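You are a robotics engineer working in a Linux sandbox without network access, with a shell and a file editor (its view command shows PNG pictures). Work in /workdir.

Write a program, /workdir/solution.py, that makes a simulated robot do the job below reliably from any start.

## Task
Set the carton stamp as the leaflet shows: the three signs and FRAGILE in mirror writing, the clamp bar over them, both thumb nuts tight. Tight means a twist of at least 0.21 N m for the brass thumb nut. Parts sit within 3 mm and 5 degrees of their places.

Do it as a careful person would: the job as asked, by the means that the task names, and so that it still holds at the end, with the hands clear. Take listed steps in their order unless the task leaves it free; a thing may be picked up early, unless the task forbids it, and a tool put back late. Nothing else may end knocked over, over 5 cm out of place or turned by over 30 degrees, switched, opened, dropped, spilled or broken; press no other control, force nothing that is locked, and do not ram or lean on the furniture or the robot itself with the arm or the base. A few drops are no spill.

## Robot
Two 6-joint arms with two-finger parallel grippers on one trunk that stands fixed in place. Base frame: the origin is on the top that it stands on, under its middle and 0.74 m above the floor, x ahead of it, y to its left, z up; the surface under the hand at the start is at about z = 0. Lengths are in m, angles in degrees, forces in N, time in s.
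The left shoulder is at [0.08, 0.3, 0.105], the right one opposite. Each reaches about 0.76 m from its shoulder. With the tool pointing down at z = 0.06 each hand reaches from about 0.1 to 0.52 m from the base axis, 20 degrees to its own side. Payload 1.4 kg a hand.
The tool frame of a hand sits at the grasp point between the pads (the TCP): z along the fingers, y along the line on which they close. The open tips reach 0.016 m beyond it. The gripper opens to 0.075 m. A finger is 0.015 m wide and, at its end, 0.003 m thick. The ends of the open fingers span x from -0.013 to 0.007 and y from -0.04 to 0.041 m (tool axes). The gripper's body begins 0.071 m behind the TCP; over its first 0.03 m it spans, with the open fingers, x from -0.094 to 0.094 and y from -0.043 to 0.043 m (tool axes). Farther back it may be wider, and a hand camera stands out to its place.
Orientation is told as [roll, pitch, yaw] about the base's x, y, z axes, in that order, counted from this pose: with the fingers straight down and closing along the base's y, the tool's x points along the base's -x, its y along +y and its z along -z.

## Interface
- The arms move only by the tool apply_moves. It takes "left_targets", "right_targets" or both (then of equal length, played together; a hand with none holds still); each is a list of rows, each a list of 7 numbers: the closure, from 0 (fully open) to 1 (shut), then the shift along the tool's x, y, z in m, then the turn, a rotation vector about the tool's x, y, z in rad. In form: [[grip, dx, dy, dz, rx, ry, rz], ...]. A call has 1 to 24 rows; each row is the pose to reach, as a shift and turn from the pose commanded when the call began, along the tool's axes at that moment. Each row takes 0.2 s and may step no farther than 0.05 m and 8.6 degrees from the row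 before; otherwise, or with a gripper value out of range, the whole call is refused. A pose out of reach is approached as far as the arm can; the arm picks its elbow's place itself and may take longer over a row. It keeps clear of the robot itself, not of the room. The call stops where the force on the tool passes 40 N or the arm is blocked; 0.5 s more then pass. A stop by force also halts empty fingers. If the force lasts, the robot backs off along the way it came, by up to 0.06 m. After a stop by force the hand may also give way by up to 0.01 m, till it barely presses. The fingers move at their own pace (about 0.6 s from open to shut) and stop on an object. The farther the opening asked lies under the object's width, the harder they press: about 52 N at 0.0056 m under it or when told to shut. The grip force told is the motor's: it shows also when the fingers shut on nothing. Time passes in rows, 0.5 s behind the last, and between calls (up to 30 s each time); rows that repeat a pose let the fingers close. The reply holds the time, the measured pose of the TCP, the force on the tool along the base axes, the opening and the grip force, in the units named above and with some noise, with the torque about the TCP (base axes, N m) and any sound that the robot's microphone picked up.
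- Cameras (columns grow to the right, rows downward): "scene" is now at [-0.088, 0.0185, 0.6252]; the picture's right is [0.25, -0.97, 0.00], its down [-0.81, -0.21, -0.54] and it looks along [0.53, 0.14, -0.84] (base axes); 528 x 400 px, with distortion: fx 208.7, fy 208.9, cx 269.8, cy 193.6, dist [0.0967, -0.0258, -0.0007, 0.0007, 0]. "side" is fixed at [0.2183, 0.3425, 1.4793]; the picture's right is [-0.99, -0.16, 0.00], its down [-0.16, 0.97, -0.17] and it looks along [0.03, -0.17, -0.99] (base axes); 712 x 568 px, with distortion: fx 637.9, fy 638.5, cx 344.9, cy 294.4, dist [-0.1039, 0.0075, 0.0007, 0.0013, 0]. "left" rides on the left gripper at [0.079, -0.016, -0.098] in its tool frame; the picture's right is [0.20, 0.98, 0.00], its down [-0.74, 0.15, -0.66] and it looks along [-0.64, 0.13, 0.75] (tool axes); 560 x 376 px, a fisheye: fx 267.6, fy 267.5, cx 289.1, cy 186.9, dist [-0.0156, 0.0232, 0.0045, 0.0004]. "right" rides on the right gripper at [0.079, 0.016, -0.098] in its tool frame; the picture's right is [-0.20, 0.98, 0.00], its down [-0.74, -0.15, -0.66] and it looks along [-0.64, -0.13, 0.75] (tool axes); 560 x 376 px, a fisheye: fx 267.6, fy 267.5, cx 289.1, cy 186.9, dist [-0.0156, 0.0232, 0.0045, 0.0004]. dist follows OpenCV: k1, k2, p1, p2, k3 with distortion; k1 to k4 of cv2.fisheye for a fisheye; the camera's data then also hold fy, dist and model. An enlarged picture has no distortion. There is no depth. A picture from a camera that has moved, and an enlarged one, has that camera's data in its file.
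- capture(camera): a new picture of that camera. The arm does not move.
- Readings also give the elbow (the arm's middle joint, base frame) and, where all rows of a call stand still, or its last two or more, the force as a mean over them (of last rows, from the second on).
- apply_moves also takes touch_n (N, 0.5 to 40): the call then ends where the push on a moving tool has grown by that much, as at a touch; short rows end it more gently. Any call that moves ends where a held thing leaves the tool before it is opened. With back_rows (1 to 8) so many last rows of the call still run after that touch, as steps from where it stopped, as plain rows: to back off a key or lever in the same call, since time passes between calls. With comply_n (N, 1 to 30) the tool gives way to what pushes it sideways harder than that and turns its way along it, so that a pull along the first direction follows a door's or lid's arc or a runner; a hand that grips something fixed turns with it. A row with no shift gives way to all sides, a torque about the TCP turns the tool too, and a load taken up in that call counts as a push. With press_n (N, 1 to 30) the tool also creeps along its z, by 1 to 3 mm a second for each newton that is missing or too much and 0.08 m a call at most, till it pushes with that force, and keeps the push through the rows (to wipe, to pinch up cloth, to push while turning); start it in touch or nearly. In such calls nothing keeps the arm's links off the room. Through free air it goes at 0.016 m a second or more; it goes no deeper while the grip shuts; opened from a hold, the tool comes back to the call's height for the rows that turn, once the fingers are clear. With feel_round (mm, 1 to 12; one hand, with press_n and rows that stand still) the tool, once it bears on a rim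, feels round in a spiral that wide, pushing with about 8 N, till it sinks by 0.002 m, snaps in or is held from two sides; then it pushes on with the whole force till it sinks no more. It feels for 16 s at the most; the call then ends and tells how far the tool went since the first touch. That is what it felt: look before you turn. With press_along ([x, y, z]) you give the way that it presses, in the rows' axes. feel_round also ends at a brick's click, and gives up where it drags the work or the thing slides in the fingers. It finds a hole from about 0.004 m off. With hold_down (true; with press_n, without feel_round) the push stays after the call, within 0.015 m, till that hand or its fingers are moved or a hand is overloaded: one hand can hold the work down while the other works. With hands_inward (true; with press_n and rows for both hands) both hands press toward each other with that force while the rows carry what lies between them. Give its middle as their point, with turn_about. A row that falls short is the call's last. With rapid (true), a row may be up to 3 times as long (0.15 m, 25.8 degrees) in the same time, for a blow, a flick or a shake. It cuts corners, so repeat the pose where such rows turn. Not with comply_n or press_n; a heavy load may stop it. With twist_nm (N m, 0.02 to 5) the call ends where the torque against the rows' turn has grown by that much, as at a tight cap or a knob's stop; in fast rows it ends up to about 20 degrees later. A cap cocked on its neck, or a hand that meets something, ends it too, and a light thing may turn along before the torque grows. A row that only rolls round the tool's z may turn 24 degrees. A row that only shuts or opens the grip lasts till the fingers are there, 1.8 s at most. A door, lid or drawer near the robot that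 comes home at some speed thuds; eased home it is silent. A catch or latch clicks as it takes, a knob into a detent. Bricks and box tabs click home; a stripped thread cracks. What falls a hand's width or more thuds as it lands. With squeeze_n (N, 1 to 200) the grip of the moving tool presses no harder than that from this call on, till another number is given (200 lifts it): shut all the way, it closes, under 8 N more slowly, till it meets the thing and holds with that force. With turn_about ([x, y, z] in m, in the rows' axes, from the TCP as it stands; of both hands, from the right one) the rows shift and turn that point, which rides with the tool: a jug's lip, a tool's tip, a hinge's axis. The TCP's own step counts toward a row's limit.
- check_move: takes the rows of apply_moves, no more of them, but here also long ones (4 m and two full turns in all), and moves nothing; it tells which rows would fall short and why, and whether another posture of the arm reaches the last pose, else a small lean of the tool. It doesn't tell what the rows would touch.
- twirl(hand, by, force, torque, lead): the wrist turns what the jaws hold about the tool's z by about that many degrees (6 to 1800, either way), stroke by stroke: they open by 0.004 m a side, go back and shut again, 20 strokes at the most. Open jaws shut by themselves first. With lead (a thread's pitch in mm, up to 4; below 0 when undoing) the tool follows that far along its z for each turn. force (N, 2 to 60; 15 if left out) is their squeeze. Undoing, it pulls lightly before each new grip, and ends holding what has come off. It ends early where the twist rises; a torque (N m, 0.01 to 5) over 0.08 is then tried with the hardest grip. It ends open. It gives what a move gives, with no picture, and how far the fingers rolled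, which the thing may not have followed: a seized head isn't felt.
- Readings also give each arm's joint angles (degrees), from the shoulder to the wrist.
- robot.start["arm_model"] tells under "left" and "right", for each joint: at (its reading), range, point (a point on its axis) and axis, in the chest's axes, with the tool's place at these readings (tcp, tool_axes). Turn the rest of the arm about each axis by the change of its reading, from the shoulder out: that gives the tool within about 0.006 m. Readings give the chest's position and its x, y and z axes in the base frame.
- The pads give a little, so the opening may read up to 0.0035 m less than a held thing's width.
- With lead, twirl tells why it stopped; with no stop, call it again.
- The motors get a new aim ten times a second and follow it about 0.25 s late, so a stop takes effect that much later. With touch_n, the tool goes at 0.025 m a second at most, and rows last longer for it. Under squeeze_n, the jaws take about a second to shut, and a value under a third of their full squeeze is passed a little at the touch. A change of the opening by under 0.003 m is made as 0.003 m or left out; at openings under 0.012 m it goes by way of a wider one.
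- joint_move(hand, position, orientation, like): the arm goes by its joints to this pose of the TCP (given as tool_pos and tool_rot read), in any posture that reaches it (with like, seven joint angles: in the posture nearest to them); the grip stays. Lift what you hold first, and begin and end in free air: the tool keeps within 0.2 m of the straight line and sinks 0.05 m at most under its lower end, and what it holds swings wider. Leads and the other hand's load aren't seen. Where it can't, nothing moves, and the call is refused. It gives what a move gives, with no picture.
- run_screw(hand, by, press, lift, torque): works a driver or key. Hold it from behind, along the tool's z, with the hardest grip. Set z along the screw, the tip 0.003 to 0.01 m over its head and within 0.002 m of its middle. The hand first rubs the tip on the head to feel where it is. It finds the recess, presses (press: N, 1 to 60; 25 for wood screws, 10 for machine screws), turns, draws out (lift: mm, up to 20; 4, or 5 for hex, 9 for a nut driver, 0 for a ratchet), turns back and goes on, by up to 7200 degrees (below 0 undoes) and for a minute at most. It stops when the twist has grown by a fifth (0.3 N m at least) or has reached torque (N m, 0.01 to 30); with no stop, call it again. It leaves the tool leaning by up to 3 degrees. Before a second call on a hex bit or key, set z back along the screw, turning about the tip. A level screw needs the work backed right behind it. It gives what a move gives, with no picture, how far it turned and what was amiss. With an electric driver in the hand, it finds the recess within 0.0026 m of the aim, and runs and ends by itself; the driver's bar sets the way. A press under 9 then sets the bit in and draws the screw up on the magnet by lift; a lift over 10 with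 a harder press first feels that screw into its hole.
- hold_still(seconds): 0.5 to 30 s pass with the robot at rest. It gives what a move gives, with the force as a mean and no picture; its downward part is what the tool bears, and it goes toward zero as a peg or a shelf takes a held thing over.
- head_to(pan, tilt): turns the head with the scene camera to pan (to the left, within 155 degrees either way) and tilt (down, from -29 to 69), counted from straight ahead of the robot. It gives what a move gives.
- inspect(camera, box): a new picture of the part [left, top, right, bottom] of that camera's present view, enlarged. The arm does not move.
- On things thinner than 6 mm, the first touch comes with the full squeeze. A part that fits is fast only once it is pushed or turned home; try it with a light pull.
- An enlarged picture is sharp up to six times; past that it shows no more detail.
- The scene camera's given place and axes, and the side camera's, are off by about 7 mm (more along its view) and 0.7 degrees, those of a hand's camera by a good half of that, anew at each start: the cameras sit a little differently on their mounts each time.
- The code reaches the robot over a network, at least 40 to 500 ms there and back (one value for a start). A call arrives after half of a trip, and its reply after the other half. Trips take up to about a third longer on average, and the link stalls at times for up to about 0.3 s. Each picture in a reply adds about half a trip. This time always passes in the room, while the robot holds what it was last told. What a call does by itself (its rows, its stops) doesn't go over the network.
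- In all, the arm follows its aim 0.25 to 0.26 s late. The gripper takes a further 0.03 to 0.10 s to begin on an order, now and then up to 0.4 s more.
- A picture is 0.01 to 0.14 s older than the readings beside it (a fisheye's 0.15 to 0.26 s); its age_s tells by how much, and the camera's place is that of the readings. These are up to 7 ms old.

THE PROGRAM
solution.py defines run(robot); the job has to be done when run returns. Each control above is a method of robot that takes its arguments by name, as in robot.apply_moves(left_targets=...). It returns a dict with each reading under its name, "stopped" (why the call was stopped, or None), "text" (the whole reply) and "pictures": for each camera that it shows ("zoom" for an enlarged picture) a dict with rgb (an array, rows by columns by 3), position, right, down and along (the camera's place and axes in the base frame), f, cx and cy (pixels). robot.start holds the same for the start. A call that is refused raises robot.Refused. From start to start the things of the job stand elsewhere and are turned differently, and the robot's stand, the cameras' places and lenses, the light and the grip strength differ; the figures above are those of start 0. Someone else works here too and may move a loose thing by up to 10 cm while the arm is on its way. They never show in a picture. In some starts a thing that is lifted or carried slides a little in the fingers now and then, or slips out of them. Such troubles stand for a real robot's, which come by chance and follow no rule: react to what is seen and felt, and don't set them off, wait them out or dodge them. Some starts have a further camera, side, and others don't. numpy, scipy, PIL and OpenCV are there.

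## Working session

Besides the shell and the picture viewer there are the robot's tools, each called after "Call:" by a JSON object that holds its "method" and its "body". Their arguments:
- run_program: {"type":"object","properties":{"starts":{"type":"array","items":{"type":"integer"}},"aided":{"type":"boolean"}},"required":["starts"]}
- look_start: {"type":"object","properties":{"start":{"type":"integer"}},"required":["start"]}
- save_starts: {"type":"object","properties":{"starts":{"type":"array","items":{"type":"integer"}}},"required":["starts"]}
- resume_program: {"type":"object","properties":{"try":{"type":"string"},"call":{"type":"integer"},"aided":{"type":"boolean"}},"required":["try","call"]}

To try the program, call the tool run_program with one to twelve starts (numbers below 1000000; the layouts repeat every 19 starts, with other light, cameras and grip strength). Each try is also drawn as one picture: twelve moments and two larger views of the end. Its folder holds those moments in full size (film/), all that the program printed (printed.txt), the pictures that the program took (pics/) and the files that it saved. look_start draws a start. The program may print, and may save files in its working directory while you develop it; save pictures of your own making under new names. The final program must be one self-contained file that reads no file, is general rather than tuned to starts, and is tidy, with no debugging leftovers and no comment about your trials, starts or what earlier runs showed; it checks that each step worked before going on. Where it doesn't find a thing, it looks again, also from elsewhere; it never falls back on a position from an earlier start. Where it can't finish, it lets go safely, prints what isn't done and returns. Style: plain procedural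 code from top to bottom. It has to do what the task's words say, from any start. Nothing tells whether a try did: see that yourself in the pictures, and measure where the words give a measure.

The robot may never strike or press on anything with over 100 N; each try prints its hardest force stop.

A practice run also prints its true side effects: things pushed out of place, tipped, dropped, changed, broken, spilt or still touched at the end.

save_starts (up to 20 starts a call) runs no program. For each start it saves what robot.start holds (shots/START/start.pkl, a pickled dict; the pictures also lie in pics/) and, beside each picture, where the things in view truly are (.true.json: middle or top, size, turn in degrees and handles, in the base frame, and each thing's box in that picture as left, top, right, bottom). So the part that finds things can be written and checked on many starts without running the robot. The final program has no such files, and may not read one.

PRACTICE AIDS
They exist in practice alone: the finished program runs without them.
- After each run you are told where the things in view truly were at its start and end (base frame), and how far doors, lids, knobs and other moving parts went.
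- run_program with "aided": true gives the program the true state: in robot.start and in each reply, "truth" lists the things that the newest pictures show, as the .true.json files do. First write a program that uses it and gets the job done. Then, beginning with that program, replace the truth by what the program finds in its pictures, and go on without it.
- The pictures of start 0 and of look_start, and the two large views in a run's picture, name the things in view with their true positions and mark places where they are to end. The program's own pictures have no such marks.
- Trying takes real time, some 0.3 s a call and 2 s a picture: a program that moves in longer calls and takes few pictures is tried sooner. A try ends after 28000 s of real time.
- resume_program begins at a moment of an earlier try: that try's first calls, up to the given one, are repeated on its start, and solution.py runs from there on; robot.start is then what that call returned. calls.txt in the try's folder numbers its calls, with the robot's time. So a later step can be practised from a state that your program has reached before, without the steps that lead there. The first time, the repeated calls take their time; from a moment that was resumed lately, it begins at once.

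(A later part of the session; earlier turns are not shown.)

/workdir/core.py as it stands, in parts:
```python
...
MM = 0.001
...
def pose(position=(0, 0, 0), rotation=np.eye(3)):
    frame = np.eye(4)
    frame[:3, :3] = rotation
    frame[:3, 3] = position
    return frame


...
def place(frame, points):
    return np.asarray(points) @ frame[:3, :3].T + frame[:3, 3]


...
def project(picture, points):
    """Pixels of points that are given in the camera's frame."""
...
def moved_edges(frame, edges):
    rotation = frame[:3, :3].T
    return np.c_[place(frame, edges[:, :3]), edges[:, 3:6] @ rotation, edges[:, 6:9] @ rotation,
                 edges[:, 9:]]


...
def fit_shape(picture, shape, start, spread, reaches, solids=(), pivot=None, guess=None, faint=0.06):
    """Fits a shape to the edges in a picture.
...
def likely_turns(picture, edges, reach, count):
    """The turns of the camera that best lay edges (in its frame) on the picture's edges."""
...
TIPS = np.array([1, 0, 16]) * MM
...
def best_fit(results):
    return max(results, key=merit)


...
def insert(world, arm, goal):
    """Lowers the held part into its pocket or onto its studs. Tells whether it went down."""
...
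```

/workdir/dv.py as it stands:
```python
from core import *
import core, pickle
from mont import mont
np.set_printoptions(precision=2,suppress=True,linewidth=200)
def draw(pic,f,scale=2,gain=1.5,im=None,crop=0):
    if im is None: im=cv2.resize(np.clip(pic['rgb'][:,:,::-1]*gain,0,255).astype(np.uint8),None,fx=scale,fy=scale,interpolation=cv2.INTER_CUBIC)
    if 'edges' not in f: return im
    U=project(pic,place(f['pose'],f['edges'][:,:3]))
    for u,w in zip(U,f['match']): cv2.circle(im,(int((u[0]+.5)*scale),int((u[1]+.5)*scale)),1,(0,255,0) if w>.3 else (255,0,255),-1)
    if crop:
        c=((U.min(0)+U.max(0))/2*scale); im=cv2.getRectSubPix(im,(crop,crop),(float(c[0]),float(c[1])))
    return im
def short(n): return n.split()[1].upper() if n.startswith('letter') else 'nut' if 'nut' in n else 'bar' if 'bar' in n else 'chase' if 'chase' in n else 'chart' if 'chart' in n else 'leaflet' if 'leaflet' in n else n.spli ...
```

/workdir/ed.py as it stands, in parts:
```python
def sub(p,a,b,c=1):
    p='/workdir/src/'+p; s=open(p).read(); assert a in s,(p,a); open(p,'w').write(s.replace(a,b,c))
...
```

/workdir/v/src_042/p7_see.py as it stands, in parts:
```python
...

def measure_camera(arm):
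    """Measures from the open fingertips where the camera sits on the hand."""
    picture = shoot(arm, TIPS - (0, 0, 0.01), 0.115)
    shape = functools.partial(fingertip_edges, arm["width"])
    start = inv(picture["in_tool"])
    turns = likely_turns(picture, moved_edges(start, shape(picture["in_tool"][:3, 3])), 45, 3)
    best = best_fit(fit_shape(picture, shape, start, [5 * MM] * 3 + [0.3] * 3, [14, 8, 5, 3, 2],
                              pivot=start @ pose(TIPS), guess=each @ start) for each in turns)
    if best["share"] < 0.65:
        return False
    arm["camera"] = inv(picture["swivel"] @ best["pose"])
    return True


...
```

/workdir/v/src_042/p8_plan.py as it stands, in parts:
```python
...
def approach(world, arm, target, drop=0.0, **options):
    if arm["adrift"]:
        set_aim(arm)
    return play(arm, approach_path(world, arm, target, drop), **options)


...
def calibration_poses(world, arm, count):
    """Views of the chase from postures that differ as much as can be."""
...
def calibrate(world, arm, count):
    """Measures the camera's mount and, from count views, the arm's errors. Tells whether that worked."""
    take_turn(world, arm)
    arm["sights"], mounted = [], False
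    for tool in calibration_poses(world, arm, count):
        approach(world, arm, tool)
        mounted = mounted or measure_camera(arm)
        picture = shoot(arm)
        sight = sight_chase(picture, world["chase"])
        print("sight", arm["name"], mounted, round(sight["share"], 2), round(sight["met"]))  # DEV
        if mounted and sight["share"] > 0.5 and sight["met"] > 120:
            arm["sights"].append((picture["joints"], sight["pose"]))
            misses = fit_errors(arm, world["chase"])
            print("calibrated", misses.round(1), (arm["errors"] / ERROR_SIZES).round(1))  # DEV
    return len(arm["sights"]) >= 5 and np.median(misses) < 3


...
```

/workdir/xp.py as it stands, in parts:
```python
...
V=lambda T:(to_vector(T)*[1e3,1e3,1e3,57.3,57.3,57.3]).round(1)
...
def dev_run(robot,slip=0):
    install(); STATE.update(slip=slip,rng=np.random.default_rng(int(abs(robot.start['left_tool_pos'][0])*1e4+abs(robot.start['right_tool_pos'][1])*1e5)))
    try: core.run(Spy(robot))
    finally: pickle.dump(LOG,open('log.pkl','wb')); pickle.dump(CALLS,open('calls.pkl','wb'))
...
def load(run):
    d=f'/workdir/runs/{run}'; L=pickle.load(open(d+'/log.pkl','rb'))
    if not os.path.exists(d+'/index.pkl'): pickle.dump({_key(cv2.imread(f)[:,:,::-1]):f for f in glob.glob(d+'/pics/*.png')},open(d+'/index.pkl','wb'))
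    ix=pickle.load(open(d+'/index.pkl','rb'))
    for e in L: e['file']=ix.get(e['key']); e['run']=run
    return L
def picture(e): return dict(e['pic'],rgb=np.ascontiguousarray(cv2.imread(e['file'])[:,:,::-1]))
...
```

```bash
cd /workdir && cat > t37.py <<'E'
from xp import *
def fit(e,depths=(0,),spread=5):
    p=picture(e); width=e['arm']['width']
    shape = functools.partial(fingertip_edges, width)
    start = inv(p["in_tool"])
    out=[]
    for d in depths:
        near=pose((0,0,d*MM))@start
        turns = likely_turns(p, moved_edges(near, shape(p["in_tool"][:3, 3])), 45, 3)
        out.append(best_fit(fit_shape(p, shape, start, [spread * MM] * 3 + [0.3] * 3, [14, 8, 5, 3, 2], pivot=start @ pose(TIPS), guess=each @ near) for each in turns))
    return p,shape,start,out
if __name__=='__main__':
  ims=[]
  for e in [e for e in load('044_start106') if e['by']=='measure_camera'][:6]:
    p,shape,start,bs=fit(e,(0,-5,-10,-15,5,10))
    print(e['arm']['name'],e['arm']['width'],[round(b['share'],2) for b in bs])
    b=best_fit(bs); print('   ',V(inv(start@pose(TIPS))@b['pose']@pose(TIPS)), ((b['pose']@pose(TIPS))[:3,3]-(start@pose(TIPS))[:3,3]).round(4))
    im=np.ascontiguousarray(np.clip(p['rgb'][...,::-1]*1.5,0,255).astype(np.uint8))
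    for T,c in ((start,(255,0,0)),(b['pose'],(0,255,0))):
        for u,v in project(p,place(T,shape(inv(T)[:3,3])[:,:3])): cv2.circle(im,(int(u),int(v)),1,c,-1)
    ims.append(cv2.resize(im,(480,480)))
  cv2.imwrite('v/a.png',np.vstack([np.hstack(ims[:3]),np.hstack(ims[3:])]))
E
python3 t37.py; grep -n "def fingertip_edges" -A28 src/*.py; grep -n "def best_fit" -A6 src/*.py
```

```text
left 0.075 [np.float64(0.75), np.float64(0.75), np.float64(0.75), np.float64(0.38), np.float64(0.42), np.float64(0.42)]
    [ 1.9 -2.8 -2.6  0.1 -0.2 -0.1] [-0. -0. -0.]
right 0.075 [np.float64(0.4), np.float64(0.79), np.float64(0.79), np.float64(0.79), np.float64(0.4), np.float64(0.4)]
    [ 6.1  2.1 -6.9  0.  -0.2  0. ] [ 0.   -0.   -0.01]
right 0.075 [np.float64(0.4), np.float64(0.73), np.float64(0.73), np.float64(0.73), np.float64(0.36), np.float64(0.36)]
    [ 6.2  2.1 -6.8 -0.1 -0.1  0.1] [ 0.   -0.   -0.01]
right 0.075 [np.float64(0.41), np.float64(0.7), np.float64(0.7), np.float64(0.7), np.float64(0.36), np.float64(0.33)]
    [ 6.3  1.9 -6.8  0.1 -0.2  0.1] [ 0.   -0.   -0.01]
right 0.075 [np.float64(0.37), np.float64(0.44), np.float64(0.44), np.float64(0.44), np.float64(0.34), np.float64(0.34)]
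    [ 6.3  2.2 -7.4 -0.2 -0.1  0.3] [ 0.   -0.   -0.01]
right 0.075 [np.float64(0.41), np.float64(0.74), np.float64(0.74), np.float64(0.74), np.float64(0.41), np.float64(0.38)]
    [ 6.2  1.9 -6.8  0.  -0.2  0.1] [ 0.   -0.   -0.01]
src/p4_models.py:156:def fingertip_edges(opening, eye):
src/p4_models.py-157-    edges = np.vstack([outline_edges(corners, eye, BRIGHTER, 0.7 * MM, 0.3 * MM)
src/p4_models.py-158-                       for corners in finger_corners(opening, FINGER[:2])])
src/p4_models.py-159-    return edges[edges[:, 2] > -7 * MM]
src/p4_models.py-160-
src/p4_models.py-161-
src/p4_models.py-162-def hand_solids(opening):
src/p4_models.py-163-    """What the hand hides from its own camera, in the tool frame."""
src/p4_models.py-164-    body = box_corners((-0.1, -0.09, -0.1), (0.022, 0.09, -0.056))
src/p4_models.py-165-    return (finger_corners(opening, FINGER[:2], 0.7) + finger_corners(opening, FINGER[1:], 1.5) + [body])
src/p6_find.py:93:def best_fit(results):
src/p6_find.py-94-    return max(results, key=merit)
src/p6_find.py-95-
src/p6_find.py-96-
src/p6_find.py-97-def cheapest(entry):
src/p6_find.py-98-    return entry[0]
src/p6_find.py-99-
```

```bash
cd /workdir && python3 - <<'P'
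from ed import *
sub('src/p7_see.py','''    turns = likely_turns(picture, moved_edges(start, shape(picture["in_tool"][:3, 3])), 45, 3)
    best = best_fit(fit_shape(picture, shape, start, [5 * MM] * 3 + [0.3] * 3, [14, 8, 5, 3, 2],
                              pivot=start @ pose(TIPS), guess=each @ start) for each in turns)
''','''    edges = shape(picture["in_tool"][:3, 3])
    guesses = []
    for depth in (0, -6, 6, -12, 12):
        shifted = pose((0, 0, depth * MM)) @ start
        guesses += [each @ shifted for each in likely_turns(picture, moved_edges(shifted, edges), 45, 3)]
    best = best_fit(fit_shape(picture, shape, start, [5 * MM] * 3 + [0.3] * 3, [14, 8, 5, 3, 2],
                              pivot=start @ pose(TIPS), guess=guess) for guess in guesses)
''')
P
./build.sh; ls runs | sed 's/_start.*//' | uniq -c | tail -15
cat > t38.py <<'E'
from t37 import *
import multiprocessing as mp
def one(run):
    try: L=load(run)
    except Exception as x: return []
    out=[]
    for e in [e for e in L if e['by']=='measure_camera' and e['file']]:
        t=time.time()
        p,shape,start,bs=fit(e,(0,-6,6,-12,12)); b=best_fit(bs)
        d=((b['pose']@pose(TIPS))[:3,3]-(bs[0]['pose']@pose(TIPS))[:3,3])*1e3
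        z=((b['pose']@pose(TIPS))[:3,3]-(start@pose(TIPS))[:3,3])*1e3
        out.append((run,e['arm']['name'],round(bs[0]['share'],2),round(b['share'],2),round(norm(d),1),z.round(1),round(time.time()-t,1)))
    return out
if __name__=='__main__':
    runs=[os.path.basename(r) for r in sorted(glob.glob('runs/0[234]*_start*')) if os.path.exists(r+'/log.pkl')]
    with mp.Pool(6) as P: R=sum(P.map(one,runs),[])
    print(len(R))
    for r in R:
        if r[4]>0.3 or r[3]<0.68: print(*r)
    Z=np.array([r[5] for r in R]); print(Z.mean(0),Z.std(0),Z.min(0),Z.max(0), np.mean([r[6] for r in R]))
E
nproc; OMP_NUM_THREADS=1 timeout 550 python3 t38.py
```

```text
      2 030
      4 031
      2 032
     10 033
      1 034
      1 035
      1 036
      1 037
     10 038
      4 039
      1 040
     12 041
      1 042
     12 043
      1 044
2
152
022_start3 left 0.6 0.6 0.0 [ 3.6 -1.1 -5.4] 1.2
024_start10 left 0.65 0.65 0.0 [-0.7  3.   5.5] 1.2
024_start3 left 0.6 0.6 0.0 [ 3.8 -1.1 -5.4] 1.2
024_start7 right 0.63 0.63 0.0 [-1.3  1.7  3.9] 1.1
031_start13 left 0.42 0.7 6.2 [ 1.5  1.8 -8. ] 1.0
031_start13 left 0.42 0.63 8.0 [ 1.8  1.8 -7.9] 1.0
031_start13 left 0.42 0.59 6.2 [ 1.6  2.2 -8. ] 0.9
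031_start17 right 0.66 0.66 0.0 [-2.7 -2.1 -4.4] 1.1
033_start20 left 0.53 0.53 0.0 [-1.5 -3.9 -2.9] 1.2
033_start21 left 0.67 0.67 0.0 [-2.8  4.7  7.7] 1.2
033_start22 left 0.63 0.63 0.0 [-3.2 -1.1  7.3] 1.2
033_start26 right 0.67 0.67 0.0 [ 3.8  2.1 -2.4] 1.2
033_start28 left 0.64 0.64 0.0 [2.9 3.  8.9] 1.2
033_start29 left 0.43 0.64 6.4 [ 2.6 -5.5 -8.4] 1.2
033_start29 left 0.64 0.64 0.0 [ 2.7 -5.2 -8.4] 1.3
033_start29 left 0.39 0.59 9.4 [ 2.4 -5.2 -8.5] 1.2
033_start29 left 0.63 0.63 0.0 [-0.2 -0.1 -0.1] 1.2
033_start29 right 0.63 0.63 0.0 [ 1.7  1.2 -2.5] 1.3
038_start31 right 0.38 0.75 5.8 [ 1.2 -2.7 -9.7] 1.3
038_start31 right 0.38 0.65 5.8 [ 1.4 -2.6 -9.6] 1.2
038_start31 right 0.67 0.67 0.0 [ 1.2 -2.6 -9.6] 1.3
038_start36 right 0.66 0.66 0.0 [-0.8 -2.4  5.8] 1.2
038_start43 right 0.44 0.44 0.0 [ 1.7  0.1 -2.3] 1.3
038_start45 right 0.31 0.62 7.8 [0.2 0.  8.7] 1.3
039_start55 right 0.58 0.58 0.0 [ 0.5 -5.1  2.5] 1.3
041_start71 right 0.63 0.63 0.0 [-2.2 -2.2 -2.5] 1.2
041_start74 right 0.64 0.64 0.0 [ 1.3  5.  12.4] 1.1
041_start74 right 0.66 0.66 0.0 [ 1.3  5.1 12.2] 1.0
041_start75 right 0.61 0.61 0.0 [-4.9  0.4  0.5] 0.4
041_start75 right 0.63 0.63 0.0 [-5.2  0.3  0.6] 0.4
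041_start75 right 0.67 0.67 0.0 [-5.   0.2  0.6] 0.4
041_start81 right 0.59 0.59 0.0 [0.8 2.8 2.2] 0.4
044_start106 right 0.4 0.79 6.5 [ 0.8 -0.3 -9.4] 1.2
044_start106 right 0.4 0.73 8.9 [ 0.8 -0.5 -9.4] 1.1
044_start106 right 0.41 0.7 5.8 [ 0.6 -0.5 -9.4] 1.0
044_start106 right 0.37 0.44 9.4 [ 0.9 -0.1 -9.9] 1.0
044_start106 right 0.41 0.74 6.9 [ 0.6 -0.4 -9.4] 1.1
044_start106 right 0.4 0.68 9.6 [ 0.6 -0.5 -9.4] 1.0
044_start106 right 0.39 0.68 10.1 [ 0.7 -0.5 -9.5] 1.0
044_start106 right 0.41 0.79 10.3 [ 0.7 -0.2 -9.4] 0.8
044_start106 right 0.44 0.6 10.3 [ 0.7 -0.1 -9.5] 1.0
044_start106 right 0.39 0.73 9.9 [ 0.6 -0.5 -9.4] 1.0
044_start106 right 0.43 0.77 6.0 [ 0.8 -0.5 -9.4] 0.9
044_start106 right 0.41 0.62 7.5 [ 0.8 -0.3 -9.5] 1.1
044_start106 right 0.41 0.49 8.3 [ 0.8 -0.3 -9.9] 1.1
044_start106 right 0.41 0.72 7.1 [ 0.8 -0.6 -9.4] 0.7
044_start106 right 0.37 0.45 12.3 [ 0.8 -0.2 -9.6] 0.7
044_start106 right 0.43 0.74 6.2 [ 0.7 -0.6 -9.4] 0.7
044_start106 right 0.4 0.67 9.4 [ 0.6 -0.5 -9.4] 0.6
044_start106 right 0.41 0.68 4.1 [ 0.6 -0.3 -9.5] 0.4
044_start106 right 0.39 0.68 10.1 [ 0.8 -0.5 -9.4] 0.4
[ 0.45  0.22 -1.07] [2.37 2.4  5.83] [-6.7 -5.5 -9.9] [ 8.4  6.8 14. ] 1.0960526315789476Traceback (most recent call last):
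  File "<stdin>", line 2, in <module>
  File "/workdir/ed.py", line 2, in sub
    p='/workdir/src/'+p; s=open(p).read(); assert a in s,(p,a); open(p,'w').write(s.replace(a,b,c))
                           ~~~~^^^
FileNotFoundError: [Errno 2] No such file or directory: '/workdir/src/src/p7_see.py'
```

```bash
cd /workdir && python3 - <<'P'
from ed import *
sub('p7_see.py','''    turns = likely_turns(picture, moved_edges(start, shape(picture["in_tool"][:3, 3])), 45, 3)
    best = best_fit(fit_shape(picture, shape, start, [5 * MM] * 3 + [0.3] * 3, [14, 8, 5, 3, 2],
                              pivot=start @ pose(TIPS), guess=each @ start) for each in turns)
    if best["share"] < 0.65:
''','''    edges, guesses = shape(picture["in_tool"][:3, 3]), []
    for depth in range(-18, 19, 6):
        shifted = pose((0, 0, depth * MM)) @ start
        guesses += [each @ shifted for each in likely_turns(picture, moved_edges(shifted, edges), 45, 3)]
    best = best_fit(fit_shape(picture, shape, start, [5 * MM] * 3 + [0.3] * 3, [14, 8, 5, 3, 2],
                              pivot=start @ pose(TIPS), guess=guess) for guess in guesses)
    if best["share"] < least_share:
''')
sub('p7_see.py','def measure_camera(arm):','def measure_camera(arm, least_share):')
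sub('p8_plan.py','''    for tool in calibration_poses(world, arm, count):
        approach(world, arm, tool)
        mounted = mounted or measure_camera(arm)
''','''    for number, tool in enumerate(calibration_poses(world, arm, count)):
        approach(world, arm, tool)
        mounted = mounted or measure_camera(arm, 0.65 if number < 2 else 0.57)
''')
P
./build.sh; grep -n "measure_camera" src/*.py; cat src/pz_run.py; cat src/p9_survey.py
```

```text
src/p7_see.py:32:def measure_camera(arm, least_share):
src/p8_plan.py:159:        mounted = mounted or measure_camera(arm, 0.65 if number < 2 else 0.57)
# ---------------------------------------------------------------- the job

STEPS = (*SIGNS, *WORD, "bar", *NUTS)


def new_arm(robot, name, side):
    lens = robot.start["pictures"][name]
    arm = dict(robot=robot, name=name, side=side, lens=lens, opening=FULL_OPENING, adrift=True, parked=False,
               holds=None, failures=[], seatings=[], errors=np.zeros(len(ERROR_SIZES)), from_world=np.eye(4))
    take_reading(arm, robot.start)
    arm["aim"] = arm["read"]
    arm["camera"] = arm["told_camera"] = inv(arm["read"]) @ camera_pose(lens)
    return arm


def new_world(robot):
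    return dict(robot=robot, arms=[new_arm(robot, "left", 1), new_arm(robot, "right", -1)],
                parts={}, lost={}, done=[], chase=None, back=0.46, head_error=np.eye(4))


def get_ready(world):
    """Finds the chase and the parts, and measures both arms. Tells whether that worked."""
    for pan in (0, 25, -25):
        pictures = head_pictures(world, pan)
        chase = find_chase(world, pictures)
        if chase is not None:
            break
    else:
        return False
    world["chase"], world["back"] = flattened(chase), chase[0, 3] + CARDS_BEHIND
    world["head_error"] = raised(np.eye(4), -chase[2, 3])
    survey(world, [dict(picture, eye=world["head_error"] @ picture["eye"]) for picture in pictures])
    if not all(calibrate(world, arm, 7) or calibrate(world, arm, 12) for arm in world["arms"]):
        return False
    anchor(world)
    world["back"] = world["chase"][0, 3] + CARDS_BEHIND
    return "bar" in world["parts"] or search(world, "bar")


def not_done(world):
    return [name for name in STEPS if name not in world["done"]]


def do_job(world):
    if not get_ready(world):
        return
    DEV_MARK(world, "ready")  # DEV
    do_steps(world)


def do_steps(world):
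    for _ in range(2 * len(STEPS)):
        missing = not_done(world)
        if not missing or not set_part(world, missing[0]):
            return
        world["done"].append(missing[0])
        if missing[1:2] == ["bar"]:
            review(world)
        DEV_MARK(world, missing[0])  # DEV


def run(robot):
    world = new_world(robot)
    try:
        do_job(world)
    except Exception as error:
        print("Stopped early:", repr(error))
        print("CRASH", __import__("traceback").format_exc())  # DEV
    for arm in world["arms"]:
        if arm["holds"]:
            put_down(world, arm)
        park(world, arm)
    print("Not done: " + ", ".join(not_done(world)) if not_done(world) else "The stamp is set.")
# ---------------------------------------------------------------- keeping track of the parts


def known_at(world, point, reach):
    return [name for name, frame in world["parts"].items() if norm(frame[:2, 3] - point) < reach]


def on_chase(world, point):
    return world["chase"] is not None and (abs(place(inv(world["chase"]), (*point, 0))[:2]) < CHASE_HALF).all()


def note(world, name, frame):
    """Files a part's pose; whatever was thought to lie in that very place is not there."""
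    for other in known_at(world, frame[:2, 3], 0.015):
        if other not in world["done"]:
            del world["parts"][other]
    world["parts"][name] = frame


def scan(world, picture, centre, half, wanted=None):
    """Notes the blocks and nuts that a picture shows on the table."""
    for middle in red_patches(picture, centre, half):
        block = None if on_chase(world, middle) else block_at(picture, middle)
        if block and block[0] not in world["done"]:
            note(world, *block)
    for middle in yellow_patches(picture, centre, half):
        names = [name for name in known_at(world, middle, 0.025) if name in NUTS]
        names += sorted((name for name in NUTS if name not in world["parts"]), key=lambda name: name != wanted)
        frame = nut_at(picture, middle) if names and not on_chase(world, middle) else None
        if frame is not None:
            note(world, names[0], frame)


def head_zoom(world, corners):
    """An enlarged picture of the head camera that shows these points."""
    whole = world["head"]
    pixels = project(whole, place(inv(world["head_error"] @ camera_pose(whole)), corners))
    size = np.array(whole["rgb"].shape[1::-1])
    low = np.clip(pixels.min(0), 0, size - 40)
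    box = np.int32(np.r_[low, np.clip(pixels.max(0) + 1, low + 40, size)]).tolist()
    picture = world["robot"].inspect(camera="scene", box=box)["pictures"]["zoom"]
    return dict(picture, eye=world["head_error"] @ camera_pose(picture), covers=[], doubt=(8 * MM, 0.7))


def head_close_up(world, name, frame):
    low, high = part_box(name)
    return head_zoom(world, place(frame, box_corners(low - 0.02, high + 0.02)))


def head_pictures(world, pan):
    """Enlarged pictures of the whole table, taken while both arms stand aside."""
    for arm in world["arms"]:
        park(world, arm)
    world["robot"].head_to(pan=pan, tilt=55)
    world["head"] = world["robot"].capture(camera="scene")["pictures"]["scene"]
    half, pictures = TABLE_HALF / (2, 6) + 0.03, []
    for cell in itertools.product((-1 / 2, 1 / 2), np.arange(-5, 6, 2) / 6):
        centre = TABLE_CENTRE + cell * TABLE_HALF
        picture = head_zoom(world, box_corners(np.r_[centre - half, 0], np.r_[centre + half, GLYPH_Z]))
        pictures.append(dict(picture, area=(centre, half)))
    return pictures


def find_chase(world, pictures):
    """The pose of the chase as the head camera sees it, or None."""
    shape = functools.partial(chase_edges, filled=filled(world))
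    for guess in likely_places(pictures, shape(np.array([0, 0, 9])), TABLE_CENTRE, TABLE_HALF, PLATE_Z,
                               range(-180, 180, 3), 6):
        result = fit_lying(head_close_up(world, "chase", guess), shape, guess, 5 * MM, 3)
        print("head chase", round(result["share"], 2), (result["pose"][:3, 3] * 1e3).round())  # DEV
        if result["share"] > 0.55:
            return result["pose"]
    return None


def survey(world, pictures, wanted=None):
    """Notes all the parts that the head camera's pictures show."""
    for picture in pictures:
        scan(world, picture, *picture["area"], wanted)
    if "bar" not in world["parts"]:
        result = best_fit(fit_bar(head_close_up(world, "bar", guess), guess)
                          for guess in likely_bars(pictures, TABLE_CENTRE, TABLE_HALF, 0, 4))
        if is_bar(result):
            world["parts"]["bar"] = flattened(result["pose"])


def follow_chase(world):
    """Looks with the head camera whether the chase has been moved."""
    chase = find_chase(world, head_pictures(world, 0))
    if chase is not None and abs(place(chase, STUDS) - place(world["chase"], STUDS))[:, :2].max() > 4 * MM:
        shift = flattened(chase) @ inv(world["chase"])
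        world["chase"] = flattened(chase)
        world["parts"].update({name: shift @ world["parts"][name] for name in world["done"]})


def checked(picture, name, result):
    """A fit that counts for nothing if too little of the part was seen or its glyph is another."""
    if result["met"] < 35 or name in GLYPHS and not glyph_agrees(picture, name, result["pose"]):
        return dict(result, share=0.0)
    return result


def close_up(world, arm, name, frame, span):
    """An enlarged picture of a part; the chase and the parts round it count among its covers."""
    picture = shoot(arm, place(inv(where(arm)) @ frame, part_middle(name)), span)
    plate = place(inv(picture["eye"]) @ raised(world["chase"], -1.5 * MM), part_solids("chase")[0])
    picture["covers"] += [plate] + solids_near(world, picture, frame[:2, 3], skip=name)
    return picture


def measure_upright(world, arm, name, guess, slack):
    picture = close_up(world, arm, name, guess, 0.075)
    return checked(picture, name, fit_part(picture, name, guess, slack, 3))


def measure_fallen(world, arm, name, guesses):
    picture = close_up(world, arm, name, guesses[0], 0.11)
    results = [fit_fallen(picture, name, guess @ flat_pose(0, 0, yaw), 3 * MM)
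               for guess in guesses for yaw in (0, 15 if name in NUTS else 180)]
    results += [fit_fallen(picture, name, result["pose"], 3 * MM) for result in sorted(results, key=merit)[-3:]]
    result = checked(picture, name, best_fit(results))
    if lowest(name, result["pose"]) < 8 * MM and not on_chase(world, result["pose"][:2, 3]):
        result["pose"] = grounded(picture, name, result["pose"])
    print("   fallen", name, round(result["share"], 2), round(result["met"]), (result["pose"][:3, 3] * 1e3).round(), round(tilt_of(result["pose"])))  # DEV
    return result


def measure_near(world, arm, picture, name, guess):
    """The pose of a block or nut that lies at guess or, fallen, somewhere near it; or None."""
    if tilt_of(guess) < 3:
        best = measure_upright(world, arm, name, fit_part(picture, name, guess, 3 * MM)["pose"], 1.5 * MM)
    else:
        best = measure_fallen(world, arm, name, [guess])
    for middle in strays(world, picture, guess[:2, 3], (0.16, 0.16))[:4] if best["share"] < 0.5 else ():
        best = best_fit([best, measure_fallen(world, arm, name, likely_poses(world, picture, name, middle, 12))])
        if best["share"] > 0.5:
            break
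    print("look", name, round(best["share"], 2), ((best["pose"] - guess)[:3, 3] * 1e3).round(1), round(tilt_of(best["pose"]), 1))  # DEV
    return best["pose"] if best["share"] > 0.35 else None


def look_for(world, arm, name, guess):
    """Measures a part that should lie near guess, any way up, and notes what lies round it."""
    world["parts"].pop(name, None)
    picture = shoot(arm)
    scan(world, picture, guess[:2, 3], (0.16, 0.16), name)
    if name == "bar":
        frame = bar_in(picture, guess[:2, 3])
    else:
        frame = world["parts"].pop(name, guess)
        if norm((frame - guess)[:2, 3]) < 0.03:
            frame = measure_near(world, arm, picture, name, frame)
    if frame is None:
        lose(world, name, guess)
        return False
    world["parts"][name] = nearest_alike(name, frame, pose()) if name in NUTS else frame
    return True


def hover_pose(world, arm, point, yaw):
    x, y = point - shoulder(arm)[:2]
    pitch = np.interp(np.hypot(x, y), (0.18, 0.45), (12, -22)) if yaw == 0 else 0
    tool = viewing_pose(arm, (*point, STRAY_Z), math.degrees(math.atan2(y, x)) + yaw, pitch, 0, 0.21)
    return drawn_in(world, arm, tool)


def in_view(arm, tool, point):
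    """Whether the camera of a hand at tool would see all of a part that lies at point."""
    corners = place(inv(tool), box_corners((*point - 0.02, 0), (*point + 0.02, GLYPH_Z)))
    return (in_picture(arm["lens"], project(arm["lens"], place(inv(arm["camera"]), corners))).all()
            and not hidden(corners, arm["camera"][:3, 3], hand_solids(FULL_OPENING)).any())


def hover_over(world, point, yaw=0):
    """Brings the nearer hand's camera over a point of the table, turned by yaw if that shows it. Gives that arm."""
    arm = min(world["arms"], key=lambda arm: norm(point - shoulder(arm)[:2]))
    tools = [hover_pose(world, arm, point, each) for each in (yaw, 0, 70, -70)]
    take_turn(world, arm)
    arm["opening"] = FULL_OPENING
    approach(world, arm, max(tools, key=lambda tool: in_view(arm, tool, point)))
    return arm


def look_from_above(world, name, guess, yaw):
    """Looks for a part round guess, and again from close by if it seems to lie far from there."""
    if not look_for(world, hover_over(world, guess[:2, 3], yaw), name, guess):
        return False
    found = world["parts"][name]
    return norm((found - guess)[:2, 3]) < 0.06 or look_for(world, hover_over(world, found[:2, 3]), name, found)


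def search(world, name):
    """Looks for a part where it was last, then with the head camera, then everywhere."""
    print("SEARCH", name)  # DEV
    last = world["lost"].pop(name, world["chase"])
    if any(look_from_above(world, name, last, yaw) for yaw in (0, 70, -70)):
        return True
    everywhere = [(shoulder(arm) + radius * turn("z", swing * arm["side"])[:, 0])[:2] for arm in world["arms"]
                  for swing in (95, 55, 15, -25, -65) for radius in (0.18, 0.37)]
    for pan, yaw in ((10, 0), (-10, 60)):
        pictures = head_pictures(world, pan)
        survey(world, pictures, name)
        if name in world["parts"]:
            return True
        suspects = [middle for picture in pictures for middle in strays(world, picture, *picture["area"])]
        suspects += [middle for picture in pictures if name in NUTS for middle in glints(picture, *picture["area"])]
        print("  suspects", np.round(suspects, 2).tolist())  # DEV
        for points, count in ((suspects * (name != "bar"), 8), (everywhere, None)):
            for point in sorted(points, key=lambda point: norm(point - last[:2, 3]))[:count]:
                if look_from_above(world, name, flat_pose(*point), yaw):
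                    return True
        world["parts"] = {other: frame for other, frame in world["parts"].items() if other in (*world["done"], "bar")}
    return False


def lose(world, name, near):
    world["parts"].pop(name, None)
    world["lost"][name] = near
```

```bash
cd /workdir && cat > solution.py <<'E'
import sys; sys.path.insert(0,'/workdir')
import xp, core
def run(robot):
    def steps(w): core.print('READY',len(w['parts']),[n for n in core.STEPS if n not in w['parts']],[len(a['sights']) for a in w['arms']])
    core.do_steps=steps; core.not_done=lambda w: []
    xp.dev_run(robot)
E
```

```text
(no output)
```

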